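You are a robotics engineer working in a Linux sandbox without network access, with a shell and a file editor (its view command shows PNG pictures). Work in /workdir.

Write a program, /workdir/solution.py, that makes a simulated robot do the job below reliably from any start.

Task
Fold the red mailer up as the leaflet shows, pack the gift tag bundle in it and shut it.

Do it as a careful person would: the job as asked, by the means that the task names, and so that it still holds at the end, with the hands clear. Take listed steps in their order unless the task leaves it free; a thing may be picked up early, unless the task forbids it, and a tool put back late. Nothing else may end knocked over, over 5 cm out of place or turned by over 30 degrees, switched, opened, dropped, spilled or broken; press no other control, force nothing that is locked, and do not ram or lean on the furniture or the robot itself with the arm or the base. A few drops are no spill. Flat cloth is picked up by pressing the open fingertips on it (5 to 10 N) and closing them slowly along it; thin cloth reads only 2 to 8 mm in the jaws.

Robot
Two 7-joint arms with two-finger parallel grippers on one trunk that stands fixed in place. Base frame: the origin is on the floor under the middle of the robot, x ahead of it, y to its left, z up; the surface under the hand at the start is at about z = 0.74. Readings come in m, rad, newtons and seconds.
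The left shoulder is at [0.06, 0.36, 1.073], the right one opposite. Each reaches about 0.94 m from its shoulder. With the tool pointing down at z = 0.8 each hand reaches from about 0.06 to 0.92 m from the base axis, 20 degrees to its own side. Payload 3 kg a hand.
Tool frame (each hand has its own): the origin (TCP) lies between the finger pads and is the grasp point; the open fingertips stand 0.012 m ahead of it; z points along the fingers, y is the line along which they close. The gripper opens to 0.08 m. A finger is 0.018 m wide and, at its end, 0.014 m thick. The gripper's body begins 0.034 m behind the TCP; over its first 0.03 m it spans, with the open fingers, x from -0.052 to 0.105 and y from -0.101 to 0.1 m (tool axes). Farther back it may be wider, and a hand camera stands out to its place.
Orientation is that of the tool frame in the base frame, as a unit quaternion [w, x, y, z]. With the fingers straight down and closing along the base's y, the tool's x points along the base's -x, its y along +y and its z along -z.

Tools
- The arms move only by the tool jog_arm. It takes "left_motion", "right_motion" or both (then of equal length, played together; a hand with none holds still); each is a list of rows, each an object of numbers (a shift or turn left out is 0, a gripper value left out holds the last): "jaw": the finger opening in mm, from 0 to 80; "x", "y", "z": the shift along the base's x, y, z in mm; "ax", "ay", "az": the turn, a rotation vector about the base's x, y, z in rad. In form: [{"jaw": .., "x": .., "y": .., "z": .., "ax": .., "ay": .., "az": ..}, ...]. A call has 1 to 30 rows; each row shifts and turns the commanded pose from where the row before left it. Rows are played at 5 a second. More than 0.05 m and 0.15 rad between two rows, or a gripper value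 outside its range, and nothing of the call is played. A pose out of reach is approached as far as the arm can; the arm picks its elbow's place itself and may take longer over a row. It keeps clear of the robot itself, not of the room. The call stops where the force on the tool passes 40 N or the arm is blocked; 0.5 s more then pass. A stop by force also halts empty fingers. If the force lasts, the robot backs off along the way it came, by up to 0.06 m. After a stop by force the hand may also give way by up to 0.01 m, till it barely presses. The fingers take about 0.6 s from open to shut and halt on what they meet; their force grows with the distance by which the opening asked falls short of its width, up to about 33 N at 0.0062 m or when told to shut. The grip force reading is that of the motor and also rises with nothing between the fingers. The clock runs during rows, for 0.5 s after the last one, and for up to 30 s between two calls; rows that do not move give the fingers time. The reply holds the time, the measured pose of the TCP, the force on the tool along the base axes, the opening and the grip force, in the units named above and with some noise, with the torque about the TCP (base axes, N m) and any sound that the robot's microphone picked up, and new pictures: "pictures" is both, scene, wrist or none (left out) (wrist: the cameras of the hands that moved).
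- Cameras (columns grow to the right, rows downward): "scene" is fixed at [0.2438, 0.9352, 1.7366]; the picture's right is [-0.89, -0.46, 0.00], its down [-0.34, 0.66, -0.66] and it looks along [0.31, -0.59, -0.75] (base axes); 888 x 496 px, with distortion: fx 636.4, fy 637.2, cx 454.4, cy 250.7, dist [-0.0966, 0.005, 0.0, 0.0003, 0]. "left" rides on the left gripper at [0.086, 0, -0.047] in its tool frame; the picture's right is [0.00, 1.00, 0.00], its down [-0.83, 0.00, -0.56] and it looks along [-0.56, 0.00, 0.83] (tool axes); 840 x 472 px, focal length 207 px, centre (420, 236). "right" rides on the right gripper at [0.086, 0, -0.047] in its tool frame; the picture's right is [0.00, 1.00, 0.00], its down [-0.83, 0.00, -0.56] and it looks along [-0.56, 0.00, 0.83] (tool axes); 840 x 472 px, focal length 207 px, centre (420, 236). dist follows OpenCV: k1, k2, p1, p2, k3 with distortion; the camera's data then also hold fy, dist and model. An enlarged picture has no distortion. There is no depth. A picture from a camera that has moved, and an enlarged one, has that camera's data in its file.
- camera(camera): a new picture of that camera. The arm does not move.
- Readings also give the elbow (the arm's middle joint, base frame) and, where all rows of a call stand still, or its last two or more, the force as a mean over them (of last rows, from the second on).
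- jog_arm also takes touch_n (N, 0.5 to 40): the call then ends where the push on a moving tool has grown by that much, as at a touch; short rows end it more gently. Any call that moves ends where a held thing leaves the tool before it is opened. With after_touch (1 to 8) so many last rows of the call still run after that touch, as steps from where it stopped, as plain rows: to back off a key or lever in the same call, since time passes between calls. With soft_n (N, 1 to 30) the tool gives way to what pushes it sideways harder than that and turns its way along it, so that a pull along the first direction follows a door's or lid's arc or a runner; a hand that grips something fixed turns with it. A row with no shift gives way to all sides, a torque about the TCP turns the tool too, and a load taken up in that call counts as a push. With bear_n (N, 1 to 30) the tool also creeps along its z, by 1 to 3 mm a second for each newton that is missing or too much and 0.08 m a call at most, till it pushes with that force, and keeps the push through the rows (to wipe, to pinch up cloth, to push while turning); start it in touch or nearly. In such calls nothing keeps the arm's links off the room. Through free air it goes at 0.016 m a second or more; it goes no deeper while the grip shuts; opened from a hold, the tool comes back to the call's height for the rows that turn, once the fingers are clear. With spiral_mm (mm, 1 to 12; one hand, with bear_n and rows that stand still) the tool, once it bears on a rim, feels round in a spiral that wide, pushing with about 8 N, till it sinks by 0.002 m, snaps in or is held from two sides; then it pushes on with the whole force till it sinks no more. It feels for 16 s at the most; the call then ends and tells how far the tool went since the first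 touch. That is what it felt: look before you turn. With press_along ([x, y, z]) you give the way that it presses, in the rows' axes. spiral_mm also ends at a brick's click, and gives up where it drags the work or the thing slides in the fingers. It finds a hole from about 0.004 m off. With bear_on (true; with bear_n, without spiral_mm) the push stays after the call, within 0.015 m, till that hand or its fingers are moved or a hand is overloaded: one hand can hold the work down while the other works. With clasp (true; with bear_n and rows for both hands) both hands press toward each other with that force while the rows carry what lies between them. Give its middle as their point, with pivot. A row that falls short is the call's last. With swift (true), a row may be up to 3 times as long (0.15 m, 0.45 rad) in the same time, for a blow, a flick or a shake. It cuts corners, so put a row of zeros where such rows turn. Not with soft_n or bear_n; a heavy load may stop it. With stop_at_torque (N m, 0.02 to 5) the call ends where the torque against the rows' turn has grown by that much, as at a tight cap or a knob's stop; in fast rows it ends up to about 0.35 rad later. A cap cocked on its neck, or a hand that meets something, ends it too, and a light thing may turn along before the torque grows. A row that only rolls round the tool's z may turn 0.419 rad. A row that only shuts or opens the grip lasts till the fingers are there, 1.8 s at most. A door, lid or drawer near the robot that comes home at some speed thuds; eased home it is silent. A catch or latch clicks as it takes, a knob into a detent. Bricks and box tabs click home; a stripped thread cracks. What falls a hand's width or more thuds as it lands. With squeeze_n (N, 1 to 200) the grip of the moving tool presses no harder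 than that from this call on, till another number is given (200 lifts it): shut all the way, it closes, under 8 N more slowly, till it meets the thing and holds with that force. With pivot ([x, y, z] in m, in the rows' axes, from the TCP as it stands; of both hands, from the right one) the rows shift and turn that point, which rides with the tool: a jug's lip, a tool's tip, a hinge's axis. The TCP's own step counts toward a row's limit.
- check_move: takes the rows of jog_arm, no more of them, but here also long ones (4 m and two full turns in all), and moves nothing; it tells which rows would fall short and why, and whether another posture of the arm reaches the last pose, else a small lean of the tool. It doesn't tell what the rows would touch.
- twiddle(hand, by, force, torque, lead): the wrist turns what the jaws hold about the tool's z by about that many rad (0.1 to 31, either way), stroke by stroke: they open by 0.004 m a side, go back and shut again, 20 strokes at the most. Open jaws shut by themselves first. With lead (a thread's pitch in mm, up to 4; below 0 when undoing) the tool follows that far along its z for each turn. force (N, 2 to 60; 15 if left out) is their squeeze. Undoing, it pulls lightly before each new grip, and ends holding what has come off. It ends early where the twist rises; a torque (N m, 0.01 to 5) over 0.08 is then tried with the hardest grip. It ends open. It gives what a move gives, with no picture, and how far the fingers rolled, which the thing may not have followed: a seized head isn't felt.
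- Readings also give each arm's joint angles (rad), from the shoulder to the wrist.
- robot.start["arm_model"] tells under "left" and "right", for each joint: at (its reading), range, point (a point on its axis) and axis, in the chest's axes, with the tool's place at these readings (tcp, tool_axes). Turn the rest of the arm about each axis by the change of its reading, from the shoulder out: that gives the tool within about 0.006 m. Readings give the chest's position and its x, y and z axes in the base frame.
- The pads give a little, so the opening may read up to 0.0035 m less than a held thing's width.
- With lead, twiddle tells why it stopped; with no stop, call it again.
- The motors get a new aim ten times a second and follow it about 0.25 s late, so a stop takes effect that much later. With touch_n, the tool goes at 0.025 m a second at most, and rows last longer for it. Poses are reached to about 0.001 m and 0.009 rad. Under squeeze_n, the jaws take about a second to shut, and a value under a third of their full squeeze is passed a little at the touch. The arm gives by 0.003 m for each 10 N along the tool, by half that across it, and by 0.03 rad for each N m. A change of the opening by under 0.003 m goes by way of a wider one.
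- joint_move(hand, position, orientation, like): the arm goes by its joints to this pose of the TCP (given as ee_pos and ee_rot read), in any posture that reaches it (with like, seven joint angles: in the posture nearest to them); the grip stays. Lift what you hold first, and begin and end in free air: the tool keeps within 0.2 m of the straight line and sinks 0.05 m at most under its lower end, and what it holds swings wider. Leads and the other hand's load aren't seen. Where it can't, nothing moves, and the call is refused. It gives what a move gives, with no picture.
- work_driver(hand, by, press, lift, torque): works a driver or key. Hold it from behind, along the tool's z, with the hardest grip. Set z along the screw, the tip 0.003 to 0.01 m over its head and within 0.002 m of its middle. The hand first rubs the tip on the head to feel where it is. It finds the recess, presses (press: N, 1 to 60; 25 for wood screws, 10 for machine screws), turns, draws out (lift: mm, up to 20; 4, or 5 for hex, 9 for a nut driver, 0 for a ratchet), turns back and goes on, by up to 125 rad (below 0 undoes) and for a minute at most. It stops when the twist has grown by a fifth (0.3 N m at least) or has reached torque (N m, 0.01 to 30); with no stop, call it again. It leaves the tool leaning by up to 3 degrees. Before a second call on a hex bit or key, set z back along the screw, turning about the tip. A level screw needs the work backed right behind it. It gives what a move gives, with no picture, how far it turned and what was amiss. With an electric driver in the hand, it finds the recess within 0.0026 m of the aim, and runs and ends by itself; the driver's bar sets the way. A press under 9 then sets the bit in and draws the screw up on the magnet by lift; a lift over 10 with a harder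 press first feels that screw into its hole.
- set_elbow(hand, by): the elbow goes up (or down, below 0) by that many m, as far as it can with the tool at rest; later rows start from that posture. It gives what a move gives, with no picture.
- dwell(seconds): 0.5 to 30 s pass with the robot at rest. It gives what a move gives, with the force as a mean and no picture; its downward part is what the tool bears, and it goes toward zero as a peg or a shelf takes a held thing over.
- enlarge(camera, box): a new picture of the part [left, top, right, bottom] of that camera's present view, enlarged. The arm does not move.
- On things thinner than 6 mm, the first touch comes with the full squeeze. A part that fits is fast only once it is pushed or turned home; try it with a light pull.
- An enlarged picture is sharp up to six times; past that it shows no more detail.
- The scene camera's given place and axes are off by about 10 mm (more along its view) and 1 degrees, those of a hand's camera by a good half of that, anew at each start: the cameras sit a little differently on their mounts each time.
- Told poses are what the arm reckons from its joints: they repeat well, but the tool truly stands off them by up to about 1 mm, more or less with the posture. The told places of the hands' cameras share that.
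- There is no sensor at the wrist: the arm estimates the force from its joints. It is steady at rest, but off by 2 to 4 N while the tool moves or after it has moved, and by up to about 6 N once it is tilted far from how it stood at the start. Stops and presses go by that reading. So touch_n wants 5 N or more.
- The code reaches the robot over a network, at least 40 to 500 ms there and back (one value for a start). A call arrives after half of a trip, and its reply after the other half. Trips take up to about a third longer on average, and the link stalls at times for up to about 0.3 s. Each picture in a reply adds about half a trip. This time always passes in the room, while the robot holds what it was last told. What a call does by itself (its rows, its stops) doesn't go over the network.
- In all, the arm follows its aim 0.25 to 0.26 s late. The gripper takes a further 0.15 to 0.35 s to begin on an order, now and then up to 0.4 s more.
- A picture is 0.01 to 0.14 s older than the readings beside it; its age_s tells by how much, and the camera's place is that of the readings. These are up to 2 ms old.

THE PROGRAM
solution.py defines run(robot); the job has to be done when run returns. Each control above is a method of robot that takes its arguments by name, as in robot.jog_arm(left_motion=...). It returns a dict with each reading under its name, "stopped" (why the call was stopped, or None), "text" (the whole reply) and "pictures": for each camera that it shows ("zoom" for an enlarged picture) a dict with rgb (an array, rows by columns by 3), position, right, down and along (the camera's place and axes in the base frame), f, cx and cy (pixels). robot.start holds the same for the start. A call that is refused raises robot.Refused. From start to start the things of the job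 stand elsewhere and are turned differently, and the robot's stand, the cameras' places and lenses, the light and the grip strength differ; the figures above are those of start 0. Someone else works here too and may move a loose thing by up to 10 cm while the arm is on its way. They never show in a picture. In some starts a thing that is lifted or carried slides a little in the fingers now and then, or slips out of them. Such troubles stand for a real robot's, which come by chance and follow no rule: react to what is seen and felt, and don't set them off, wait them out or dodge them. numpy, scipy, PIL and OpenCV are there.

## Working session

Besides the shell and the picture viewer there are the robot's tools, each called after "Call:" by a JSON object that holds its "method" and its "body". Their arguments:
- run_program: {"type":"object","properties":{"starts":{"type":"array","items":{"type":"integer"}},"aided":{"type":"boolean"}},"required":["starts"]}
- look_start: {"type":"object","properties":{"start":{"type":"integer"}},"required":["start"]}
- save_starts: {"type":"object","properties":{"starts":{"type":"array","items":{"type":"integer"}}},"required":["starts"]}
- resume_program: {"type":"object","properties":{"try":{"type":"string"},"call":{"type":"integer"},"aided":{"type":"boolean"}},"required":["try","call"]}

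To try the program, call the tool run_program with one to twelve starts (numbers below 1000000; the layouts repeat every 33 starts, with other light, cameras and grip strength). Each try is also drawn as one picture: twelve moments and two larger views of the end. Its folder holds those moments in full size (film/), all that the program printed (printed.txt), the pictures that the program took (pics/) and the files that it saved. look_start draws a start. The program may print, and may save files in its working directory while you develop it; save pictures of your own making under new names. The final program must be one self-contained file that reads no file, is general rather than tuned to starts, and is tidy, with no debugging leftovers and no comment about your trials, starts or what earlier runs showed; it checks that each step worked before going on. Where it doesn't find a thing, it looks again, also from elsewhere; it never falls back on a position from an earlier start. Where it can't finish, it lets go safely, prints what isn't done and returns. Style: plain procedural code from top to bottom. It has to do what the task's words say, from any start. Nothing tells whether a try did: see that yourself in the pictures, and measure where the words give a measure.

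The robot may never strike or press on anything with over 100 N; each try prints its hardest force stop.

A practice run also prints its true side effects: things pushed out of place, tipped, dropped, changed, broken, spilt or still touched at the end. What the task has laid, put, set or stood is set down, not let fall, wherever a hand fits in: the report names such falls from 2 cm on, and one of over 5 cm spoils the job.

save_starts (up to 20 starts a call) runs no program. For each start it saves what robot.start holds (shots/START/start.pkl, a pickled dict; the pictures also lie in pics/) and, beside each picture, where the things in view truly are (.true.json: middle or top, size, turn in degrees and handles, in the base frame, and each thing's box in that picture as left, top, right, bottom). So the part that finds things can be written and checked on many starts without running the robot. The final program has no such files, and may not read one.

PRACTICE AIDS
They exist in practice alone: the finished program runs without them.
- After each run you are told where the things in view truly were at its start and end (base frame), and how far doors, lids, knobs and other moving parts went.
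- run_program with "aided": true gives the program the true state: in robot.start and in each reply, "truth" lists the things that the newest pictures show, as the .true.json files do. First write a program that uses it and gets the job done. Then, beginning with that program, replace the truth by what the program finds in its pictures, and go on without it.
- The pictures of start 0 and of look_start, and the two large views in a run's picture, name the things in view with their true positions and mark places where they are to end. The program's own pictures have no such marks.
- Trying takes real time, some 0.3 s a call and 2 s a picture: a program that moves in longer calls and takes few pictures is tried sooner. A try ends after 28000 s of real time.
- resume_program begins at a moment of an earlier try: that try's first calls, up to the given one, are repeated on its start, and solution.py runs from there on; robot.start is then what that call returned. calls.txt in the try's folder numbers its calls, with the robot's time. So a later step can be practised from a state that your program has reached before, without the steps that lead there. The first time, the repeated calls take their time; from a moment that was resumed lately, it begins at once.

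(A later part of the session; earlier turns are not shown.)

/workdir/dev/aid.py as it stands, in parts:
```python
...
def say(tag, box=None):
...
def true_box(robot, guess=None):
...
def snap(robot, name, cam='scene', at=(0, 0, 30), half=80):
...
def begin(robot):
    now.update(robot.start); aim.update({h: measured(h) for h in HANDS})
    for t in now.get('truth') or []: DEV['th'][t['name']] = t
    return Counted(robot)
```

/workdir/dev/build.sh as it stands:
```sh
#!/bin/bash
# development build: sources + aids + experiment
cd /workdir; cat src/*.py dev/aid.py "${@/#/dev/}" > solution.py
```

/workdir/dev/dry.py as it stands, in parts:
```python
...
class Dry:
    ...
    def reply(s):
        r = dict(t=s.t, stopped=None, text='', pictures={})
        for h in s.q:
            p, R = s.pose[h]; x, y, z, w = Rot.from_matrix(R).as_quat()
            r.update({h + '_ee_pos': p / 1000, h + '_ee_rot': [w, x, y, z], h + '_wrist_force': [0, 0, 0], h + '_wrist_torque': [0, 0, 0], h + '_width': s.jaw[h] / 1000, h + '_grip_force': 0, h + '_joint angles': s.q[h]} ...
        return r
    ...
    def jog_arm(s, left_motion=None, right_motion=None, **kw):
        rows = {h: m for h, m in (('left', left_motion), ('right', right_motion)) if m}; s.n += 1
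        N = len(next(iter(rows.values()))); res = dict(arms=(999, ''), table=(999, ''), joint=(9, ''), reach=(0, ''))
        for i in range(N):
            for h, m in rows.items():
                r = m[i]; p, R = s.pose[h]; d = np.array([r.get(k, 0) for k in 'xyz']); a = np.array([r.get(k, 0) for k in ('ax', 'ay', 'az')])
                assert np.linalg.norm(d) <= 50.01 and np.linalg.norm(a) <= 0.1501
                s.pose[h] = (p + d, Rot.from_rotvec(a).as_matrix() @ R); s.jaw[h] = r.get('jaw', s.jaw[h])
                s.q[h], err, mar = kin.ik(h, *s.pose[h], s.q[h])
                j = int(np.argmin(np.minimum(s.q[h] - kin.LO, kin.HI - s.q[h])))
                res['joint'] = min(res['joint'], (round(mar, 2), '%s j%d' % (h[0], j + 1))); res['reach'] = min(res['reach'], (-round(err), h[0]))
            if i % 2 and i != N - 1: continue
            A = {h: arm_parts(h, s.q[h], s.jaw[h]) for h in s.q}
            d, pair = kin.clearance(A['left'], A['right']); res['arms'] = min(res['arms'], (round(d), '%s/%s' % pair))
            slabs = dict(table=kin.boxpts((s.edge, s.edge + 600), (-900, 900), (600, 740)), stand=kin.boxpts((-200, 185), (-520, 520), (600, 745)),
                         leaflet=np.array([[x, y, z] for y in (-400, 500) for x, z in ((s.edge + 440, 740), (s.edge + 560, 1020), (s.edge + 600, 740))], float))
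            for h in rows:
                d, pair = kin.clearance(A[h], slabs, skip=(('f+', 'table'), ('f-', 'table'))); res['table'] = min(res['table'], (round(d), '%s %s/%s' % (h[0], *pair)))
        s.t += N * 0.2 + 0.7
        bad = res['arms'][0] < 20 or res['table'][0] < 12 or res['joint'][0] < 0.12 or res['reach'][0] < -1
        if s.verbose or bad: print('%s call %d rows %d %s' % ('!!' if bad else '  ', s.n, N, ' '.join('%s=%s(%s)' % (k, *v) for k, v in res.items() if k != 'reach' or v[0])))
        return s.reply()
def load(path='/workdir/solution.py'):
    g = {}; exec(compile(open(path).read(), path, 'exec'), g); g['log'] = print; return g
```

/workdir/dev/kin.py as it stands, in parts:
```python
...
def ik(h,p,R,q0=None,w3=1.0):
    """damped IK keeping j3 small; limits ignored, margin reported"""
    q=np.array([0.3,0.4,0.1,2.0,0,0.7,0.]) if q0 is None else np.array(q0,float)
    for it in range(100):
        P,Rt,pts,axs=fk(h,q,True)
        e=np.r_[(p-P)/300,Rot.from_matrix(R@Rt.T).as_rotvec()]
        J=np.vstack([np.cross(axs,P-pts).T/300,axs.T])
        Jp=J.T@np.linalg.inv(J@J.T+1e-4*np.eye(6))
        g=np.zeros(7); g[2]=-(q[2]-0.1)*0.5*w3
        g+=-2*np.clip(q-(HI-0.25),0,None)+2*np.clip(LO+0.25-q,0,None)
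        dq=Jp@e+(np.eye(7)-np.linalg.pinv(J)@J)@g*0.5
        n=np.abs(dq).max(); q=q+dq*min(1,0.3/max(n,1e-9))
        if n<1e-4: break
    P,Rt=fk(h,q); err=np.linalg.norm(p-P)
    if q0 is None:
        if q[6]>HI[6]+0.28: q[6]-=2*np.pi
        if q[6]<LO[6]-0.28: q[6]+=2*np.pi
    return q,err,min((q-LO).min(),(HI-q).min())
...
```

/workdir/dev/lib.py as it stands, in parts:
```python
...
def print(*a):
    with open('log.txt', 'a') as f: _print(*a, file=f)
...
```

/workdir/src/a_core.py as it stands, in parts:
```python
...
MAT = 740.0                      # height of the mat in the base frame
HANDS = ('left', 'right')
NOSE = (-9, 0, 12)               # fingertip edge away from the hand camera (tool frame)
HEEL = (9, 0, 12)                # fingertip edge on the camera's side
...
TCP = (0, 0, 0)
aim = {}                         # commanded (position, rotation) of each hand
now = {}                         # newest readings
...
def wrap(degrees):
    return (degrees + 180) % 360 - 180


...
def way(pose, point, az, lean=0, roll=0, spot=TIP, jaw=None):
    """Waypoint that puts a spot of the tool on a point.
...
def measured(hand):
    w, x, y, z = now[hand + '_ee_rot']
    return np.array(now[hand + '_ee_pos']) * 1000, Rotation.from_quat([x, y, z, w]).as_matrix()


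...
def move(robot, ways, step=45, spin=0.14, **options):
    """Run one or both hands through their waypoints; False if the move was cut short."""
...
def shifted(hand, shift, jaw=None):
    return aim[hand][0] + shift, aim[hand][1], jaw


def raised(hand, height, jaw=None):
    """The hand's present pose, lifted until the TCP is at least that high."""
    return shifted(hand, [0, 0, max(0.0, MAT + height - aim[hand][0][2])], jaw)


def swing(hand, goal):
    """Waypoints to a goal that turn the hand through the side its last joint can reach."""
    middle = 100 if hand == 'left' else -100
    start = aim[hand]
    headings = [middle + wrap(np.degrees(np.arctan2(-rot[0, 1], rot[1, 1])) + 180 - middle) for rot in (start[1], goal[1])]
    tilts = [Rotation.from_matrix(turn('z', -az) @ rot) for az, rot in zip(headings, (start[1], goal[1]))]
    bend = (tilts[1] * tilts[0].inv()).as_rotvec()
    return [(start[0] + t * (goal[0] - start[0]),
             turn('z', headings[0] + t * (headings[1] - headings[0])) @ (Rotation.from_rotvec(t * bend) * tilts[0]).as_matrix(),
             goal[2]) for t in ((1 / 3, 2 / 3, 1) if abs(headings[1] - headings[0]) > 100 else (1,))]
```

```bash
cd /workdir; cat > src/c_steps.py <<'E'


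# ---------------------------------------------------------------- shifting the mailer

def travel(robot, goals, height=150):
    """Up, across and turned, to above a waypoint for each hand."""
    if any(aim[hand][0][2] < MAT + height - 1 for hand in goals):
        move(robot, {hand: [raised(hand, height)] for hand in goals})
    return move(robot, {hand: swing(hand, (np.array([*goal[0][:2], max(goal[0][2], MAT + height)]), goal[1], goal[2]))
                        for hand, goal in goals.items()})


def park(robot, table, *hands):
    travel(robot, {hand: way((table['edge'] + 110, 80 + (400 if hand == 'left' else -400), 0), (0, 0, 230), 180, jaw=80)
                   for hand in hands}, 230)


def press(robot, hand, pose, point, az, lean, depth):
    """Set the open fingertips on the card and push on by depth, about 2 N for each mm."""
    def at(z):
        return way(pose, (*point, z), az, lean, spot=HEEL, jaw=80)
    travel(robot, {hand: at(0)})
    move(robot, {hand: [at(40), at(12)]})
    return move(robot, {hand: [at(4), at(2 - depth)]}, step=4)


def lift_off(robot, *hands, height=150):
    move(robot, {hand: [shifted(hand, [0, 0, 4]), shifted(hand, [0, 0, 12]), raised(hand, height)] for hand in hands})


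def slide_blank(robot, box, goal, table):
    """One stroke toward a goal pose, with the flat blank caged between two fingertips.

    The tips sit just over the mat in opposite corners between an ear and a side wall.
    """
    need = wrap(goal[2] - box[2])
    strokes = []
    for su, sv in ((1, 1), (1, -1), (-1, 1), (-1, -1)):
        bearing = wrap(box[2] + np.degrees(np.arctan2(sv * 66, su * 146)) - 90)
        if abs(bearing) <= 72:
            twist = np.clip(need, -70 - bearing, 70 - bearing)
            strokes.append((round(abs(need - twist)), abs(bearing), twist, su, sv))
    short, _, twist, su, sv = min(strokes)
    floor = dict.fromkeys(HANDS, 0.0)

    def tips(pose, gap, z):
        cos, sin = abs(np.cos(np.radians(pose[2]))), abs(np.sin(np.radians(pose[2])))
        u, v = 133.5 + gap + 9 * cos + 13.5 * sin, 53.5 + gap + 9 * sin + 13.5 * cos
        return {hand: way(pose, (side * su * u, side * sv * v, floor[hand] + z), 180 - pose[2], jaw=0)
                for hand, side in zip(HANDS, (1, -1))}

    def run_through(stations, **options):
        return move(robot, {hand: [station[hand] for station in stations] for hand in HANDS}, **options)
    travel(robot, tips(box, 12, 0))
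    run_through([tips(box, 12, 30), tips(box, 12, 8)])
    run_through([tips(box, 12, 2), tips(box, 12, -1.5)], step=3)
    say('touch', box) #dev
    floor = {hand: measured(hand)[0][2] - 12 - MAT for hand in HANDS}
    if max(floor.values()) < 1.5:
        run_through([tips(box, 12, 0.3), tips(box, 7, 0.3), tips(box, 1.5, 0.3)], step=5)
        say('seated') #dev
        middle = (table['edge'] + 160, goal[1])
        poses = [np.array([*middle, box[2] + part]) for part in np.linspace(0, twist, int(abs(twist) // 5) + 2)]
        poses = poses if short else poses[:-1] * int(abs(twist) > 10) + [np.array([*goal[:2], box[2] + twist])]
        done = run_through([tips(pose, 1.5, 0.3) for pose in poses], step=14)
        say('slid', poses[-1]) #dev
        if done:
            box = tuple(poses[-1])
            run_through([tips(box, 4, 2), tips(box, 8, 10)])
    lift_off(robot, *HANDS)
    return box


def pinch_front_wall(robot, hand, box, u, az, lean=0):
    def at(z, jaw):
        return way(box, (u, -54, z), az, lean, spot=TCP, jaw=jaw)
    travel(robot, {hand: at(0, 50)})
    move(robot, {hand: [at(75, 50), at(36, 50)]}, step=25)
    move(robot, {hand: [at(36, 25), at(36, 12), at(36, 0)]})
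    say('pinched', box) #dev
    return now[hand + '_grip_force'] > 10 and now[hand + '_width'] < 0.004


def carry(robot, box, stations):
    """Slide the mailer through poses by its front wall."""
    pinch_front_wall(robot, 'right', box, 35, 0)
    poses = [np.array(box, float)]
    for station in stations:
        twist = wrap(station[2] - poses[-1][2])
        poses += list(np.linspace(poses[-1], (*station[:2], poses[-1][2] + twist), int(abs(twist) // 20) + 2)[1:])
    move(robot, {'right': [way(pose, (35, -54, 37), 0, spot=TCP) for pose in poses]}, step=20)
    say('carried', stations[-1]) #dev
    move(robot, {'right': [shifted('right', [0, 0, -1], 20), shifted('right', [0, 0, -1], 30), shifted('right', [0, 0, -1], 30)]})
    lift_off(robot, 'right')


# ---------------------------------------------------------------- folding

def raise_front_wall(robot, box):
    """The wall overhangs the table: hook it from below and bend it well past upright."""
    def at(v, z, lean=18):
        return way(box, (30, v, z), -90, lean, spot=NOSE, jaw=0)

    def on(angle, radius):
        return at(-53.5 - radius * np.cos(np.radians(angle)), 0.8 + radius * np.sin(np.radians(angle)), 18 + max(0, angle - 60) / 15)
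    press(robot, 'left', box, (-25, 20), 90, 24, 7)
    say('hold', box) #dev
    travel(robot, {'right': at(-118, 0)}, 100)
    move(robot, {'right': [at(-118, -20), at(-102, -20)]}, step=25)
    say('under') #dev
    for part in ([at(-96, -7)], [at(-90, 6)], [at(-84, 18)], [on(55, 38), on(70, 38), on(90, 38)], [on(115, 38), on(140, 38)]): #dev
        move(robot, {'right': part}, step=6); say('lift') #dev
    for a in (148, 154):
        move(robot, {'right': [on(a, 38)]}, step=3); say('crease %d' % a) #dev
    move(robot, {'right': [on(140, 38), on(120, 38), on(100, 39), on(80, 41), at(-85, 45), at(-110, 70)]}, step=12)
    say('released') #dev
    lift_off(robot, *HANDS)


def raise_back_wall(robot, box):
    """The lid overhangs the table: plough under it, then bend the wall against a backstop."""
    def at(v, z, lean):
        return way(box, (-42, v, z), 90 - 10 * np.clip((v - 100) / 130, 0, 1), lean, spot=NOSE, jaw=0)

    def on(angle, radius, lean):
        return at(53.5 + radius * np.cos(np.radians(angle)), 0.8 + radius * np.sin(np.radians(angle)), lean)
    press(robot, 'right', box, (0, -16), -90, 18, 7)
    say('hold', box) #dev
    travel(robot, {'left': at(272, 0, 33)}, 100)
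    move(robot, {'left': [at(272, -16, 33), at(250, -16, 33)]}, step=25)
    say('under') #dev
    for part in ([at(240, 5, 36), at(228, 35, 40)], [at(205, 60, 40), at(175, 70, 40)], [at(140, 65, 40), at(115, 55, 40)], [at(92, 45, 40), on(60, 42, 40)], [on(80, 39, 38), on(100, 38, 36)]): #dev
        move(robot, {'left': part}, step=12); say('lift') #dev
        snap(robot, 'lift', at=(0, 80, 50), half=110) #dev
    move(robot, {'left': [on(80, 39, 38), on(54, 42, 39)]}, step=12); say('eased') #dev

    def backstop(v, z):
        return way(box, (0, v, z), -90, 20, spot=NOSE)
    move(robot, {'right': [shifted('right', [0, 0, 4]), shifted('right', [0, 0, 12]), backstop(0, 75), backstop(-72, 75), backstop(-72, 12)]}, step=30)
    move(robot, {'right': [backstop(-66, 8), backstop(-57, 8)]}, step=5); say('backstop') #dev
    for part in ([on(70, 40, 40), on(90, 38, 38)], [on(105, 38, 36), on(120, 38, 33)], [on(140, 38, 27)]): #dev
        move(robot, {'left': part}, step=8); say('bend') #dev
    for a in (148, 154):
        move(robot, {'left': [on(a, 38, 24)]}, step=3); say('crease %d' % a) #dev
    snap(robot, 'crease', at=(0, 0, 50), half=110) #dev
    move(robot, {'left': [on(140, 38, 27), on(120, 38, 33), on(100, 39, 36), on(80, 41, 38), at(95, 42, 38), at(130, 60, 38)]}, step=12)
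    say('released') #dev
    move(robot, {'right': [backstop(-72, 12)]})
    lift_off(robot, *HANDS)
E
python - <<'E'
s=open('/workdir/src/a_core.py').read()
s=s.replace("for t in ((1 / 3, 2 / 3, 1) if abs(headings[1] - headings[0]) > 100 else (1,))]","for t in (1 / 3, 2 / 3, 1)]")
open('/workdir/src/a_core.py','w').write(s)
E
cat > dev/x1.py <<'E'
def run(robot):
    robot = begin(robot)
    table = dict(edge=robot.edge if getattr(robot, 'dry', False) is True else 390)
    edge = table['edge']
    box = true_box(robot)
    goal = (edge + 64, 130, -90)
    for _ in range(3):
        box = true_box(robot, slide_blank(robot, box, goal, table))
        if abs(wrap(box[2] + 90)) < 4 and abs(box[0] - goal[0]) < 6: break
    raise_front_wall(robot, box)
    park(robot, table, 'left')
    box = true_box(robot, box); snap(robot, 'front')
    goal = (edge + 105, 170, 25)
    carry(robot, box, [(edge + 140, 150, -80), (edge + 140, 170, 10), goal])
    box = true_box(robot, goal)
    raise_back_wall(robot, box)
    park(robot, table, 'left')
    box = true_box(robot, box); snap(robot, 'back')
    goal = (edge + 160, 60, -90)
    carry(robot, box, [(edge + 160, 140, 10), goal])
    park(robot, table, 'right')
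    box = true_box(robot, goal); snap(robot, 'turned')
E
cat > /tmp/d.py <<'E'
import sys; sys.path.insert(0,'/workdir/dev'); import dry
for edge,box in ((390,(595,52,-17)),(470,(660,-60,80)),(550,(710,200,150))):
    print('----',edge,box)
    g=dry.load(); r=dry.Dry(15,edge,box,False)
    g['say']=lambda t,*a:print('      ',t,r.n,end=';')
    g['run'](r); print()
E
dev/build.sh x1.py; python /tmp/d.py 2>&1 | sed 's/  */ /g;s/!!/\n!!/g' | cut -c1-250
```

```text
---- 390 (595, 52, -17)
 touch 3; seated 4; slid 5; hold 10; under 12; lift 13; lift 14; lift 15; lift 16;
!! call 17 rows 6 arms=19(block/block) table=58(r body/table) joint=0.18(r j7)
 lift 17;
!! call 18 rows 2 arms=19(block/block) table=53(r body/table) joint=0.16(r j7)
 crease 148 18;
!! call 19 rows 2 arms=18(block/body) table=49(r body/table) joint=0.15(r j7)
 crease 154 19;
!! call 20 rows 13 arms=19(block/block) table=58(r body/table) joint=0.18(r j7)
 released 20; pinched 26; carried 27; hold 32;
!! call 33 rows 12 arms=182(body/wrist) table=109(l cam/table) joint=0.09(l j4)

!! call 34 rows 6 arms=205(wrist/wrist) table=9(l body/table) joint=0.12(l j4)
 under 34; lift 35; lift 36; lift 37; lift 38; lift 39; eased 40; backstop 42; bend 43; bend 44;
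!! call 45 rows 2 arms=18(wrist/wrist) table=29(l cam/table) joint=0.5(l j4)
 bend 45;
!! call 46 rows 2 arms=6(wrist/wrist) table=32(l cam/table) joint=0.53(l j4)
 crease 148 46;
!! call 47 rows 2 arms=3(wrist/wrist) table=29(l cam/table) joint=0.55(l j4)
 crease 154 47;
!! call 48 rows 14 arms=18(wrist/wrist) table=24(l cam/table) joint=0.24(l j4)
 released 48;
!! call 51 rows 2 arms=172(block/wrist) table=170(l cam/table) joint=0.08(l j4)

!! call 52 rows 12 arms=180(block/wrist) table=217(l cam/table) joint=0.09(l j4)
 pinched 55; carried 56;
---- 470 (660, -60, 80)
 touch 3; seated 4; slid 6;
!! call 9 rows 9 arms=0(body/grip) table=164(r block/leaflet) joint=0.14(r j4) reach=-19(r)

!! call 10 rows 4 arms=120(grip/wrist) table=55(l body/table) joint=0.14(r j4) reach=-27(r)

!! call 11 rows 4 arms=120(grip/wrist) table=45(l body/table) joint=0.13(r j2) reach=-28(r)
 touch 11;
!! call 12 rows 5 arms=97(grip/wrist) table=45(l body/table) joint=0.13(r j2) reach=-28(r)
 seated 12;
!! call 13 rows 26 arms=97(grip/wrist) table=45(l body/table) joint=-1.36(r j4) reach=-25(r)
 slid 13;
!! call 14 rows 2 arms=132(grip/grip) table=47(l body/table) joint=-1.4(r j4)

!! call 15 rows 5 arms=143(grip/grip) table=59(l body/table) joint=-1.45(r j4)
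 hold 18;
!! call 19 rows 6 arms=58(wrist/grip) table=151(r body/table) joint=-1.45(r j4)

!! call 20 rows 6 arms=71(block/block) table=49(r block/table) joint=-1.37(r j4)
 under 20;
!! call 21 rows 3 arms=62(block/block) table=52(r block/table) joint=-1.26(r j4)
 lift 21;
!! call 22 rows 3 arms=55(block/block) table=57(r body/table) joint=-1.27(r j4)
 lift 22;
!! call 23 rows 3 arms=51(block/block) table=65(r body/table) joint=-1.27(r j4)
 lift 23;
!! call 24 rows 8 arms=36(block/block) table=73(r body/table) joint=-1.26(r j4)
 lift 24;
!! call 25 rows 6 arms=19(block/block) table=58(r body/table) joint=-1.22(r j4)
 lift 25;
!! call 26 rows 2 arms=19(block/block) table=53(r body/table) joint=-1.16(r j4)
 crease 148 26;
!! call 27 rows 2 arms=18(block/body) table=49(r body/table) joint=-1.16(r j4)
 crease 154 27;
!! call 28 rows 13 arms=19(block/block) table=58(r body/table) joint=-1.36(r j4)
 released 28;
!! call 29 rows 5 arms=74(block/block) table=18(l cam/table) joint=-1.38(r j4)

!! call 32 rows 12 arms=240(body/l6) table=120(r elbow/stand) joint=-1.38(r j4)

!! call 33 rows 5 arms=240(body/l6) table=70(r body/table) joint=-1.1(r j4)

!! call 34 rows 3 arms=240(body/l6) table=70(r body/table) joint=-1.07(r j4)
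 pinched 34;
!! call 35 rows 23 arms=179(body/grip) table=47(r elbow/stand) joint=-1.07(r j4)
 carried 35;
!! call 36 rows 3 arms=180(body/grip) table=70(r body/table) joint=-0.36(r j4)

!! call 37 rows 5 arms=139(body/grip) table=74(r body/table) joint=-0.41(r j4)

!! call 38 rows 12 arms=133(body/body) table=100(r elbow/stand) joint=-0.66(r j4)

!! call 39 rows 4 arms=200(body/block) table=42(r cam/table) joint=-0.66(r j4)

!! call 40 rows 5 arms=229(body/l6) table=25(r cam/table) joint=-0.59(r j4)
 hold 40;
!! call 42 rows 6 arms=215(block/block) table=9(l body/table) joint=0.33(l j4)
 under 42; lift 43; lift 44; lift 45; lift 46; lift 47; eased 48;
!! call 49 rows 11 arms=55(block/block) table=29(r cam/table) joint=-0.74(r j4)

!! call 50 rows 4 arms=118(block/block) table=28(r cam/table) joint=-0.68(r j4)
 backstop 50; bend 51; bend 52; bend 53; crease 148 54; crease 154 55; released 56;
!! call 57 rows 1 arms=181(f+/block) table=32(r cam/table) joint=-0.69(r j4)

!! call 58 rows 5 arms=179(block/block) table=36(r cam/table) joint=-0.75(r j4)

!! call 61 rows 12 arms=139(body/grip) table=107(r elbow/stand) joint=-0.69(r j4)

!! call 62 rows 5 arms=142(body/grip) table=70(r body/table) joint=-0.41(r j4)

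!! call 63 rows 3 arms=180(body/grip) table=70(r body/table) joint=-0.36(r j4)
 pinched 63;
!! call 64 rows 23 arms=179(body/grip) table=51(r elbow/stand) joint=-0.97(r j4)
 carried 64;
!! call 65 rows 3 arms=280(body/wrist) table=70(r body/table) joint=-0.97(r j4)

!! call 66 rows 5 arms=277(body/wrist) table=74(r body/table) joint=-1.0(r j4)

!! call 67 rows 2 arms=285(body/wrist) table=108(r elbow/stand) joint=-0.99(r j4)

!! call 68 rows 12 arms=312(grip/wrist) table=121(r elbow/stand) joint=-1.4(r j4)

---- 550 (710, 200, 150)

!! call 1 rows 12 arms=162(grip/grip) table=183(r body/table) joint=0.23(r j4) reach=-46(r)

!! call 2 rows 4 arms=162(grip/grip) table=55(l body/table) joint=0.2(r j2) reach=-53(r)

!! call 3 rows 4 arms=162(grip/grip) table=45(l body/table) joint=0.19(r j2) reach=-55(r)
 touch 3;
!! call 4 rows 5 arms=135(grip/grip) table=45(l body/table) joint=0.19(r j2) reach=-58(r)
 seated 4;
!! call 5 rows 15 arms=68(l6/wrist) table=45(l body/table) joint=0.19(r j2) reach=-110(r)
 slid 5;
!! call 6 rows 2 arms=72(grip/wrist) table=47(l body/table) joint=0.2(r j2) reach=-112(r)

!! call 7 rows 5 arms=69(grip/wrist) table=59(l body/table) joint=0.22(r j2) reach=-112(r)

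!! call 8 rows 9 arms=0(grip/grip) table=97(r elbow/stand) joint=-1.02(r j4) reach=-75(r)

!! call 9 rows 4 arms=100(elbow/wrist) table=54(r body/table) joint=-1.02(r j4) reach=-11(l)

!! call 10 rows 4 arms=112(elbow/wrist) table=45(r body/table) joint=-0.97(r j4) reach=-13(l)
 touch 10;
!! call 11 rows 5 arms=90(elbow/wrist) table=45(r body/table) joint=-0.97(r j4) reach=-13(l)
 seated 11;
!! call 12 rows 26 arms=90(elbow/wrist) table=45(l body/table) joint=-1.48(l j4) reach=-12(l)
 slid 12;
!! call 13 rows 2 arms=132(grip/grip) table=47(l body/table) joint=-1.52(l j4)

!! call 14 rows 5 arms=143(grip/grip) table=59(l body/table) joint=-1.56(l j4)

!! call 15 rows 24 arms=0(body/body) table=124(l elbow/stand) joint=-1.56(l j4)

!! call 16 rows 4 arms=0(grip/body) table=31(l cam/table) joint=-0.78(l j4)

!! call 17 rows 5 arms=22(l6/body) table=14(l cam/table) joint=-0.75(l j4)
 hold 17;
!! call 18 rows 6 arms=0(fore/body) table=87(r elbow/stand) joint=-1.22(r j4)

!! call 19 rows 6 arms=0(elbow/fore) table=49(r block/table) joint=-1.21(r j4)
 under 19;
!! call 20 rows 3 arms=0(elbow/fore) table=52(r block/table) joint=-1.09(r j4)
 lift 20;
!! call 21 rows 3 arms=0(elbow/fore) table=57(r body/table) joint=-1.09(r j4)
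 lift 21;
!! call 22 rows 3 arms=0(elbow/fore) table=65(r body/table) joint=-1.09(r j4)
 lift 22;
!! call 23 rows 8 arms=0(elbow/fore) table=73(r body/table) joint=-1.08(r j4)
 lift 23;
!! call 24 rows 6 arms=0(elbow/fore) table=58(r body/table) joint=-1.02(r j4)
 lift 24;
!! call 25 rows 2 arms=0(elbow/fore) table=53(r body/table) joint=-0.96(r j4)
 crease 148 25;
!! call 26 rows 2 arms=0(elbow/wrist) table=49(r body/table) joint=-0.95(r j4)
 crease 154 26;
!! call 27 rows 13 arms=0(elbow/fore) table=58(r body/table) joint=-1.19(r j4)
 released 27;
!! call 28 rows 5 arms=0(elbow/grip) table=18(l cam/table) joint=-1.21(r j4)

!! call 29 rows 2 arms=0(elbow/grip) table=154(l elbow/stand) joint=-0.76(l j4)

!! call 30 rows 24 arms=0(elbow/fore) table=160(l elbow/stand) joint=-1.23(l j4)

!! call 31 rows 12 arms=34(elbow/grip) table=84(r elbow/stand) joint=-1.2(r j4)

!! call 32 rows 5 arms=48(elbow/wrist) table=58(r elbow/stand) joint=-0.86(r j4)

!! call 33 rows 3 arms=48(elbow/wrist) table=58(r elbow/stand) joint=-0.83(r j4)
 pinched 33;
!! call 34 rows 23 arms=49(elbow/wrist) table=49(r elbow/stand) joint=-0.83(r j4) reach=-33(r)
 carried 34;
!! call 35 rows 3 arms=140(elbow/wrist) table=73(r body/table) joint=0.1(r j4) reach=-21(r)

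!! call 36 rows 5 arms=141(elbow/fore) table=77(r body/table) joint=0.1(r j4) reach=-21(r)

!! call 37 rows 12 arms=145(body/body) table=166(r cam/table) joint=0.1(r j4) reach=-24(r)
 hold 39;
!! call 40 rows 12 arms=116(elbow/elbow) table=109(l cam/table) joint=-1.72(l j4)

!! call 41 rows 6 arms=116(elbow/elbow) table=9(l body/table) joint=-1.71(l j4)
 under 41;
!! call 42 rows 5 arms=115(elbow/elbow) table=18(l body/table) joint=-1.65(l j4)
 lift 42;
!! call 43 rows 6 arms=114(elbow/elbow) table=48(l cam/table) joint=-1.68(l j4)
 lift 43;
!! call 44 rows 6 arms=91(f+/block) table=37(l cam/table) joint=-1.68(l j4)
 lift 44;
!! call 45 rows 5 arms=58(f+/block) table=16(l cam/table) joint=-1.62(l j4)
 lift 45;
!! call 46 rows 4 arms=31(block/block) table=19(l cam/table) joint=-1.55(l j4)
 lift 46;
!! call 47 rows 4 arms=39(block/block) table=16(l cam/table) joint=-1.57(l j4)
 eased 47; backstop 49;
!! call 50 rows 4 arms=95(block/block) table=17(l cam/table) joint=-1.56(l j4)
 bend 50;
!! call 51 rows 4 arms=69(block/block) table=23(l cam/table) joint=-1.52(l j4)
 bend 51;
!! call 52 rows 2 arms=50(block/block) table=29(l cam/table) joint=-1.45(l j4)
 bend 52;
!! call 53 rows 2 arms=42(block/block) table=32(l cam/table) joint=-1.41(l j4)
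 crease 148 53;
!! call 54 rows 2 arms=39(block/block) table=29(l cam/table) joint=-1.4(l j4)
 crease 154 54;
!! call 55 rows 14 arms=50(block/block) table=24(l cam/table) joint=-1.65(l j4)
 released 55;
!! call 57 rows 5 arms=155(elbow/elbow) table=36(r cam/table) joint=-1.7(l j4)

!! call 58 rows 2 arms=174(block/wrist) table=170(l cam/table) joint=-1.71(l j4)

!! call 59 rows 12 arms=182(block/wrist) table=184(l elbow/stand) joint=-1.68(l j4)

!! call 60 rows 12 arms=146(body/grip) table=165(r cam/table) joint=0.34(r j4) reach=-15(r)

!! call 61 rows 5 arms=145(elbow/wrist) table=72(r body/table) joint=0.27(r j2) reach=-15(r)

!! call 62 rows 3 arms=145(elbow/wrist) table=72(r body/table) joint=0.27(r j2) reach=-15(r)
 pinched 62;
!! call 63 rows 23 arms=145(elbow/wrist) table=63(r elbow/stand) joint=-0.66(r j4) reach=-26(r)
 carried 63;
!! call 64 rows 3 arms=159(elbow/wrist) table=63(r elbow/stand) joint=-0.66(r j4)

!! call 65 rows 5 arms=160(elbow/wrist) table=64(r elbow/stand) joint=-0.7(r j4)

!! call 66 rows 2 arms=208(elbow/wrist) table=136(r elbow/stand) joint=-0.68(r j4)

!! call 67 rows 12 arms=235(elbow/body) table=134(r elbow/stand) joint=-1.13(r j4)
```

```bash
cd /workdir; python - <<'E'
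s=open('dev/kin.py').read()
s=s.replace("q=q+dq*min(1,0.3/max(n,1e-9))\n","q=q+dq*min(1,0.3/max(n,1e-9)); q[3]=max(q[3],0.47)\n")
open('dev/kin.py','w').write(s)
s=open('dev/dry.py').read()
s=s[:s.index("        bad = res['arms']")]+'''        for k, v in res.items(): s.worst[k] = min(s.worst.get(k, v), v)
        return s.reply()
    def report(s, tag, *a):
        res = s.worst; s.worst = {}
        if not res: return
        lim = dict(arms=18, table=9, joint=0.1, reach=-1)
        bad = [k for k in res if res[k][0] < lim[k]]
        if s.verbose or bad: print('%s %s: %s' % ('!!' if bad else '  ', tag, ' '.join('%s=%s(%s)' % (k, *res[k]) for k in (res if s.verbose else bad))))
def load(path='/workdir/solution.py'):
    g = {}; exec(compile(open(path).read(), path, 'exec'), g); g['log'] = print; return g
def go(edge, box, verbose=False, k=15):
    print('----', edge, box); g = load(); r = Dry(k, edge, box, verbose); g['say'] = r.report; g['run'](r); r.report('end'); print('t=%.0f' % r.t); return r
'''
open('dev/dry.py','w').write(s)
s=open('src/c_steps.py').read()
s=s.replace("[on(140, 38, 27)]): #dev","[on(140, 38, 31)]): #dev").replace("[on(a, 38, 24)]}","[on(a, 38, 29)]}").replace("'left': [on(140, 38, 27), on(120","'left': [on(140, 38, 31), on(120")
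s=s.replace("return way(box, (0, v, z), -90, 20, spot=NOSE)","return way(box, (0, v, z), -90, 24, spot=NOSE)").replace("[backstop(-66, 8), backstop(-57, 8)]","[backstop(-66, 9.5), backstop(-57, 9.5)]").replace("backstop(-72, 12)","backstop(-72, 14)")
open('src/c_steps.py','w').write(s)
E
dev/build.sh x1.py; python -c "
import sys; sys.path.insert(0,'dev'); import dry; dry.go(390,(595,52,-17))
import kin,numpy as np
for az in (180,90,0,-90):
  for x in range(780,960,10):
    q,e,m=kin.ik('right',np.array([x,-360,752.]),dry.Rot.from_euler('z',az,degrees=True).as_matrix()@np.diag([1.,-1,-1]))
    if e>1: print(az,x-60-e); break
"
```

```text
---- 390 (595, 52, -17)
!! under: joint=0.09(l j4)
!! pinched: joint=0.08(l j4)
t=126
180 770.0981898991461
90 770.7517668894726
0 769.3294461151368
-90 768.6891996331601
```

Call:
{"method": "run_program", "body": {"starts": [15], "aided": true}}

```text
start 15: the program ran to its end; ended at 151 s after 90 calls; force stops 7, the hardest at 40 N; side effects: none; picture: runs/021_start15/film.png
truly, at the start (base frame, m): red mailer middle [0.595, 0.052, 0.741], turned -17.0 degrees; gift tag bundle middle [0.664, -0.204, 0.751], turned 82.0 degrees; red mailer inside top [0.596, 0.056, 0.742], turned -17.0 degrees; red mailer lid middle [0.64, 0.201, 0.741], turned to -0.0 degrees (shut 90.0, open 0.0); red mailer back wall middle [0.618, 0.127, 0.741], turned to -0.0 degrees (shut 90.0, open 0.0); red mailer left lid wing middle [0.549, 0.231, 0.741], turned to 0.0 degrees (shut 90.0, open 0.0); red mailer left back ear middle [0.515, 0.156, 0.741], turned to 0.0 degrees (shut 90.0, open 0.0); red mailer tuck flap middle [0.662, 0.272, 0.741], turned to -0.0 degrees (shut 90.0, open 0.0); red mailer right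 lid wing middle [0.733, 0.175, 0.741], turned to 0.0 degrees (shut 90.0, open 0.0); red mailer right back ear middle [0.719, 0.094, 0.741], turned to 0.0 degrees (shut 90.0, open 0.0); red mailer left outer wall middle [0.489, 0.084, 0.741], turned to -0.0 degrees (shut 90.0, open 0.0); red mailer left wall top middle [0.463, 0.092, 0.741], turned to 0.0 degrees (shut 90.0, open 0.0); red mailer left inner wall middle [0.437, 0.1, 0.741], turned to 0.0 degrees (shut 90.0, open 0.0); red mailer right outer wall middle [0.701, 0.02, 0.741], turned to -0.0 degrees (shut 90.0, open 0.0); red mailer front wall middle [0.572, -0.023, 0.741], turned to 0.0 degrees (shut 90.0, open 0.0); red mailer right wall top middle [0.727, 0.012, 0.741], turned to 0.0 degrees (shut 90.0, open 0.0)
truly, at the end (base frame, m): red mailer middle [0.553, 0.132, 0.741], turned -63.0 degrees; gift tag bundle middle [0.664, -0.204, 0.751], turned 82.0 degrees; red mailer inside top [0.557, 0.133, 0.742], turned -63.0 degrees; red mailer left inner wall middle [0.479, 0.279, 0.741], turned to 0.0 degrees (shut 90.0, open 0.0); red mailer left wall top middle [0.491, 0.255, 0.741], turned to 0.0 degrees (shut 90.0, open 0.0); red mailer left back ear middle [0.574, 0.261, 0.741], turned to 0.1 degrees (shut 90.0, open 0.0); red mailer left lid wing middle [0.652, 0.288, 0.741], turned to 0.1 degrees (shut 90.0, open 0.0); red mailer left outer wall middle [0.504, 0.231, 0.741], turned to 0.1 degrees (shut 90.0, open 0.0); brush tree middle [0.612, 0.735, 0.78], turned -90.0 degrees; reindeer hind leg middle [0.602, -0.59, 0.754], turned -90.0 degrees; red mailer left front ear middle [0.437, 0.193, 0.741], turned to 0.1 degrees (shut 90.0, open 0.0); brush tree middle [0.697, 0.725, 0.78], turned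 -90.0 degrees; red mailer right front ear middle [0.532, 0.002, 0.741], turned to 0.2 degrees (shut 90.0, open 0.0); red mailer right inner wall middle [0.627, -0.016, 0.741], turned to 0.0 degrees (shut 90.0, open 0.0); red mailer back wall middle [0.623, 0.167, 0.741], turned to -0.0 degrees (shut 90.0, open 0.0); reindeer foreleg middle [0.602, -0.647, 0.754], turned -90.0 degrees
truly, parts that move: red mailer lid turns from 90 (shut) to 0 (open) degrees: -0 at the start, -0 to -0 on the way, 0 at the end; red mailer back wall turns from 90 (shut) to 0 (open) degrees: -0 at the start, -0 to -0 on the way, -0 at the end; red mailer left lid wing turns from 90 (shut) to 0 (open) degrees: 0 at the start, 0 to 0.1 on the way, 0.1 at the end; red mailer left back ear turns from 90 (shut) to 0 (open) degrees: 0 at the start, 0 to 0.2 on the way, 0.1 at the end; red mailer tuck flap turns from 90 (shut) to 0 (open) degrees: -0 at the start, -0 to -0 on the way, 0 at the end; red mailer right lid wing turns from 90 (shut) to 0 (open) degrees: 0 at the start, 0 to 0 on the way, 0 at the end; red mailer right back ear turns from 90 (shut) to 0 (open) degrees: 0 at the start, 0 to 0 on the way, 0 at the end; red mailer left outer wall turns from 90 (shut) to 0 (open) degrees: -0 at the start, -0 to 0.1 on the way, 0.1 at the end
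```

```bash
cd /workdir; d=$(ls -d runs/*|tail -1); cat $d/log.txt | cut -c1-230
```

```text
true box [595.0 52.0 -17.1] 
touch #4 t=6 L[-158.0 81.1 0.3] f[-1 4 5] w0.0 R[158.1 -81.1 0.1] f[-1 -3 4] w0.0 |  [0.0 0.0 1.0] y0 t0
seated #5 t=7 L[-147.8 70.5 0.4] f[0 2 0] w0.0 R[147.3 -70.8 0.1] f[1 -1 0] w0.0 |  [0.0 0.0 1.0] y0 t0
STOPPED stopped in row 17 (left hand): the force on the tool passed its limit at 40 N (the readings are from after the
slid #6 t=11 L[-165.6 72.5 0.3] f[-2 1 2] R[165.3 119.5 0.5] f[1 1 -0] w0.0 |  [5.0 94.0 1.0] y33 t0
true box [547.6 125.6 -56.4] off [-47.4 73.6 -39.3]
touch #11 t=17 L[-160.9 80.4 0.3] f[-2 -1 7] R[162.1 -80.4 0.1] f[1 -1 4] w0.0 |  [-0.1 0.6 1.0] y-1 t0
seated #12 t=19 L[-150.3 69.4 0.3] f[-2 2 1] R[150.9 -70.7 0.2] f[0 -1 1] w0.0 |  [-0.1 0.6 1.0] y-1 t0
STOPPED stopped in row 4 (left hand): the force on the tool passed its limit at 40 N (the readings are from after the 
slid #13 t=20 L[-165.5 84.3 1.2] f[0 -1 0] R[166.3 106.2 1.5] f[0 2 0] w0.0 |  [3.0 91.0 1.0] y29 t0
true box [545.0 127.4 -60.6] off [-2.6 1.8 -4.2]
touch #18 t=26 L[-161.9 80.0 0.2] f[-5 -1 9] R[162.7 -79.2 0.2] f[2 -3 7] w0.0 |  [0.3 -0.2 1.0] y-0 t0
STOPPED stopped in row 5 (right hand): the force on the tool passed its limit at 40 N (the readings are from after the
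seated #19 t=28 L[-152.8 70.7 0.4] f[-4 -1 1] R[152.2 -69.7 0.2] f[0 -0 -0] |  [-4.0 2.3 1.0] y-0 t0
STOPPED stopped in row 3 (left hand): the force on the tool passed its limit at 40 N (the readings are from after the 
slid #20 t=29 L[-166.6 89.4 0.2] f[-3 -1 3] R[166.4 105.3 0.3] f[0 2 0] |  [-1.0 96.0 1.0] y27 t0
true box [550.4 130.8 -63.3] off [5.4 3.4 -2.7]
hold #25 t=39 L[-25.1 10.5 5.2] f[-7 -4 22] R[153.2 -67.8 138.5] f[1 1 -0] |  [-0.4 -0.3 1.0] y0 t0
STOPPED stopped in row 6 (right hand): the force on the tool passed its limit at 40 N (the readings are from after the
under #27 t=43 L[-24.9 10.6 5.6] f[-1 1 2] R[30.9 -126.7 3.0] f[0 0 -1] |  [0.1 0.6 1.0] y-1 t0
STOPPED stopped in row 3 (right hand): the force on the tool passed its limit at 40 N (the readings are from after the
lift #28 t=44 L[-24.9 10.7 5.6] f[-1 -0 2] R[30.7 -124.6 2.9] f[3 1 2] |  [0.1 0.6 1.0] y-1 t0
STOPPED stopped in row 4 (right hand): the force on the tool passed its limit at 40 N (the readings are from after the
lift #29 t=46 L[-24.8 10.6 5.6] f[-1 -0 2] R[30.1 -113.4 3.1] f[1 -1 -2] |  [0.1 0.6 1.0] y-1 t0
lift #30 t=47 L[-24.9 10.7 5.6] f[-1 0 1] R[29.5 -92.2 15.4] f[0 -0 -2] |  [0.1 0.6 1.0] y-1 t0
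lift #31 t=49 L[-25.0 10.6 5.6] f[-2 0 2] R[29.6 -62.3 34.9] f[2 -1 -0] |  [0.1 0.6 1.0] y-1 t0
lift #32 t=51 L[-24.9 10.7 5.6] f[-0 -0 1] R[29.6 -33.0 21.2] f[1 -0 -2] |  [0.1 0.6 1.0] y-1 t0
crease 148 #33 t=52 L[-24.9 10.7 5.6] f[-1 -0 1] R[29.5 -29.6 16.4] f[1 -0 -2] |  [0.1 0.6 1.0] y-1 t0
crease 154 #34 t=53 L[-24.9 10.7 5.6] f[-0 -0 0] R[29.3 -27.4 12.8] f[0 -0 -1] |  [0.1 0.6 1.0] y-1 t0
released #35 t=57 L[-24.9 10.7 5.6] f[-1 0 0] R[30.0 -118.3 67.2] f[1 0 -2] |  [1.4 1.1 1.0] y-1 t0
true box [551.8 130.4 -63.5] off [1.4 -0.4 -0.2]
pinched #44 t=72 R[34.0 -53.9 23.3] f[1 0 0] w0.0 |  [0.4 0.0 1.0] y-1 t0
carried #45 t=76 R[36.0 -53.1 24.5] f[1 -1 0] w0.0 |  [34.8 -60.3 1.0] y-89 t0
true box [551.8 130.4 -63.5] off [56.8 -39.6 -88.5]
hold #51 t=89 R[-1.0 -5.2 4.6] f[5 -5 13] |  [-0.4 0.4 1.0] y-1 t0
   > left hand out of reach, approached as far as the arm can: row 20 (row 20: the arm is stretched; short by 0.014 m and 0.105 rad)
SHORT left [-24.6  13.7  11.4] t: 93.3
left_ee_pos: [0.7653, 0.3072, 0.8514]
left_ee_rot: [0.059, 0.932, 0.252, -0.256]
left_wrist_force: [-1.6, 0.3, 0.5]
left_wrist_torque: [0.04, -0.27, 0.18]
left_width: 0.0
left_grip_force: 29.4
left_joint angles: [-0.164, 1.353, 0.585, 0.494, -0.284, 1.815, -2.499]
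left_elbow: [0.3871, 0.3679, 1.0742]
left hand out of reach, approached as far as the arm can: row 20 (row 20: the arm is stretched; short by 0.014 m and 0.105 rad)
right_ee_pos: [0.544, 0.1281, 0.756]
right_ee_rot: [0.154, -0.227, 0.961, 0.036]
right_wrist_force: [0.4, -4.7, 11.2]
right_wrist_torque: [0.05, -0.08, 0.04]
right_width: 0.0801
right_grip_force: 0.1
right_joint angles: [0.806, 0.826, -0.037, 1.81, -0.34, 0.215, 0.644]
right_elbow: [0.2619, -0.154, 1.2269]
left joints allow a turn about the tool's z of: [1.047, -4.712]
chest position: [-0.0002, -0.0004, 1.073]
chest axes: [[1.0, -0.0002, 0.0003], [0.0002, 1.0, 0.0001], [-0.0003, -0.0001, 1.0]]
stops so far: 7, the hardest at 40 N
   > left hand out of reach, approached as far as the arm can: row 1 (row 1: the arm is stretched; short by 0.017 m and 0.035 rad)
SHORT left [ -4.9  23.3 118.9] t: 94.2
left_ee_pos: [0.7653, 0.307, 0.8481]
left_ee_rot: [0.059, 0.931, 0.253, -0.256]
left_wrist_force: [1.1, -0.2, -0.6]
left_wrist_torque: [0.13, 0.07, 0.08]
left_width: 0.0
left_grip_force: 29.8
left_joint angles: [-0.152, 1.367, 0.569, 0.468, -0.272, 1.822, -2.505]
left_elbow: [0.3871, 0.3649, 1.0691]
left hand out of reach, approached as far as the arm can: row 1 (row 1: the arm is stretched; short by 0.017 m and 0.035 rad)
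right_ee_pos: [0.544, 0.1281, 0.756]
right_ee_rot: [0.155, -0.227, 0.961, 0.037]
right_wrist_force: [0.9, -1.1, 11.1]
right_wrist_torque: [-0.02, -0.16, 0.06]
right_width: 0.0801
right_grip_force: 0.1
right_joint angles: [0.808, 0.826, -0.038, 1.812, -0.342, 0.213, 0.644]
right_elbow: [0.2611, -0.1541, 1.2269]
left joints allow a turn about the tool's z of: [1.047, -4.712]
chest position: [-0.0001, -0.0003, 1.073]
chest axes: [[1.0, 0.0, 0.0002], [0.0, 1.0, 0.0001], [-0.0002, -0.0001, 1.0]]
stops so far: 7, the hardest at 40 N
under #53 t=94 L[-62.4 263.8 97.8] f[1 1 -1] w0.0 R[-1.4 -4.2 4.6] f[1 0 11] |  [-0.0 1.3 1.0] y-1 t0
   > left hand out of reach, approached as far as the arm can: row 1 (row 1: the arm is stretched; short by 0.006 m and 0.017 rad)
SHORT left [12.9 32.2 65. ] t: 95.0
left_ee_pos: [0.7639, 0.3062, 0.8434]
left_ee_rot: [0.057, 0.933, 0.245, -0.256]
left_wrist_force: [-0.9, 2.8, -0.4]
left_wrist_torque: [-0.26, -0.22, 0.28]
left_width: 0.0
left_grip_force: 29.2
left_joint angles: [-0.127, 1.401, 0.559, 0.407, -0.274, 1.845, -2.527]
left_elbow: [0.3861, 0.358, 1.057]
left hand out of reach, approached as far as the arm can: row 1 (row 1: the arm is stretched; short by 0.006 m and 0.017 rad)
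right_ee_pos: [0.544, 0.1281, 0.756]
right_ee_rot: [0.155, -0.227, 0.961, 0.037]
right_wrist_force: [0.6, -2.2, 11.2]
right_wrist_torque: [0.1, -0.13, 0.02]
right_width: 0.0801
right_grip_force: 0.1
right_joint angles: [0.808, 0.826, -0.038, 1.813, -0.342, 0.213, 0.644]
right_elbow: [0.2611, -0.1541, 1.2269]
left joints allow a turn about the tool's z of: [1.047, -4.712]
chest position: [-0.0001, -0.0002, 1.073]
chest axes: [[1.0, 0.0, 0.0002], [0.0, 1.0, 0.0], [-0.0002, 0.0, 1.0]]
stops so far: 7, the hardest at 40 N
lift #54 t=95 L[-62.4 262.2 93.1] f[-3 0 -0] w0.0 R[-1.4 -4.2 4.6] f[2 -0 11] |  [-0.0 1.3 1.0] y-1 t0
   > left hand out of reach, approached as far as the arm can: row 3 (row 3: the arm is stretched; short by 0.011 m and 0.052 rad)
SHORT left [46.7 41.6 16.3] t: 96.7
left_ee_pos: [0.75, 0.2929, 0.8297]
left_ee_rot: [0.059, 0.933, 0.214, -0.283]
left_wrist_force: [0.7, 0.9, -1.3]
left_wrist_torque: [-0.07, -0.08, 0.15]
left_width: 0.0
left_grip_force: 29.3
left_joint angles: [-0.113, 1.346, 0.431, 0.532, -0.138, 1.819, -2.585]
left_elbow: [0.3868, 0.363, 1.07]
left hand out of reach, approached as far as the arm can: row 3 (row 3: the arm is stretched; short by 0.011 m and 0.052 rad)
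right_ee_pos: [0.544, 0.1281, 0.756]
right_ee_rot: [0.155, -0.227, 0.961, 0.037]
right_wrist_force: [1.5, -2.4, 10.5]
right_wrist_torque: [0.08, -0.12, -0.03]
right_width: 0.0801
right_grip_force: 0.1
right_joint angles: [0.808, 0.826, -0.038, 1.812, -0.342, 0.213, 0.644]
right_elbow: [0.2611, -0.1541, 1.2269]
left joints allow a turn about the tool's z of: [1.047, -4.712]
chest position: [0.0, -0.0002, 1.073]
chest axes: [[1.0, 0.0, 0.0001], [0.0, 1.0, 0.0], [-0.0001, 0.0, 1.0]]
stops so far: 7, the hardest at 40 N
lift #56 t=97 L[-57.0 243.3 79.7] f[-0 1 -1] w0.0 R[-1.4 -4.2 4.6] f[3 0 10] |  [-0.0 1.3 1.0] y-1 t0
lift #58 t=100 L[-41.6 121.5 49.0] f[1 1 0] w0.0 R[-1.5 -4.3 4.6] f[2 -0 10] |  [-0.0 1.3 1.0] y-1 t0
lift #60 t=102 L[-41.7 81.0 30.9] f[1 1 1] w0.0 R[-1.5 -4.3 4.6] f[2 -1 11] |  [-0.0 1.3 1.0] y-1 t0
lift #62 t=104 L[-41.5 54.0 32.0] f[1 2 0] w0.0 R[-1.5 -4.3 4.6] f[2 1 9] |  [-0.0 1.3 1.0] y-1 t0
eased #64 t=106 L[-41.8 84.2 29.0] f[-0 -1 -1] w0.0 R[-1.5 -4.3 4.6] f[3 -1 10] |  [-0.0 1.3 1.0] y-1 t0
backstop #66 t=110 L[-41.7 85.1 28.4] f[1 -2 -0] w0.0 R[-0.9 -64.1 5.7] f[0 -1 -2] |  [-0.0 1.3 1.0] y-1 t0
bend #67 t=112 L[-42.1 60.6 33.2] f[1 3 -1] w0.0 R[-0.9 -64.0 5.7] f[2 0 -1] |  [-0.0 1.3 1.0] y-1 t0
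bend #68 t=113 L[-41.9 41.6 28.7] f[-0 2 0] w0.0 R[-1.0 -64.0 5.7] f[1 -0 -1] |  [-0.0 1.3 1.0] y-1 t0
bend #69 t=114 L[-42.1 31.7 20.3] f[-1 3 -0] w0.0 R[-1.0 -64.0 5.8] f[1 -1 -0] |  [-0.0 1.3 1.0] y-1 t0
crease 148 #70 t=116 L[-42.1 29.0 16.3] f[1 2 0] w0.0 R[-1.0 -63.9 5.7] f[1 -2 -1] |  [-0.9 1.8 1.0] y-1 t0
crease 154 #71 t=117 L[-41.8 26.9 12.9] f[1 0 0] w0.0 R[-0.9 -63.9 5.7] f[1 -2 -1] |  [-0.9 1.8 1.0] y-1 t0
released #73 t=121 L[-41.9 136.9 53.5] f[0 1 -1] w0.0 R[-1.0 -64.0 5.8] f[1 -0 -3] |  [-0.9 1.8 1.0] y0 t0
true box [553.0 131.8 -63.5] off [1.2 1.4 -0.1]
pinched #82 t=136 R[32.9 -52.5 24.0] f[2 0 0] w0.0 |  [-0.2 0.1 1.0] y1 t0
carried #84 t=144 R[33.5 -53.6 24.7] f[0 -1 -0] w0.0 |  [-72.0 3.0 1.0] y27 t0
true box [553.3 131.8 -63.3] off [3.3 71.8 26.7]
```

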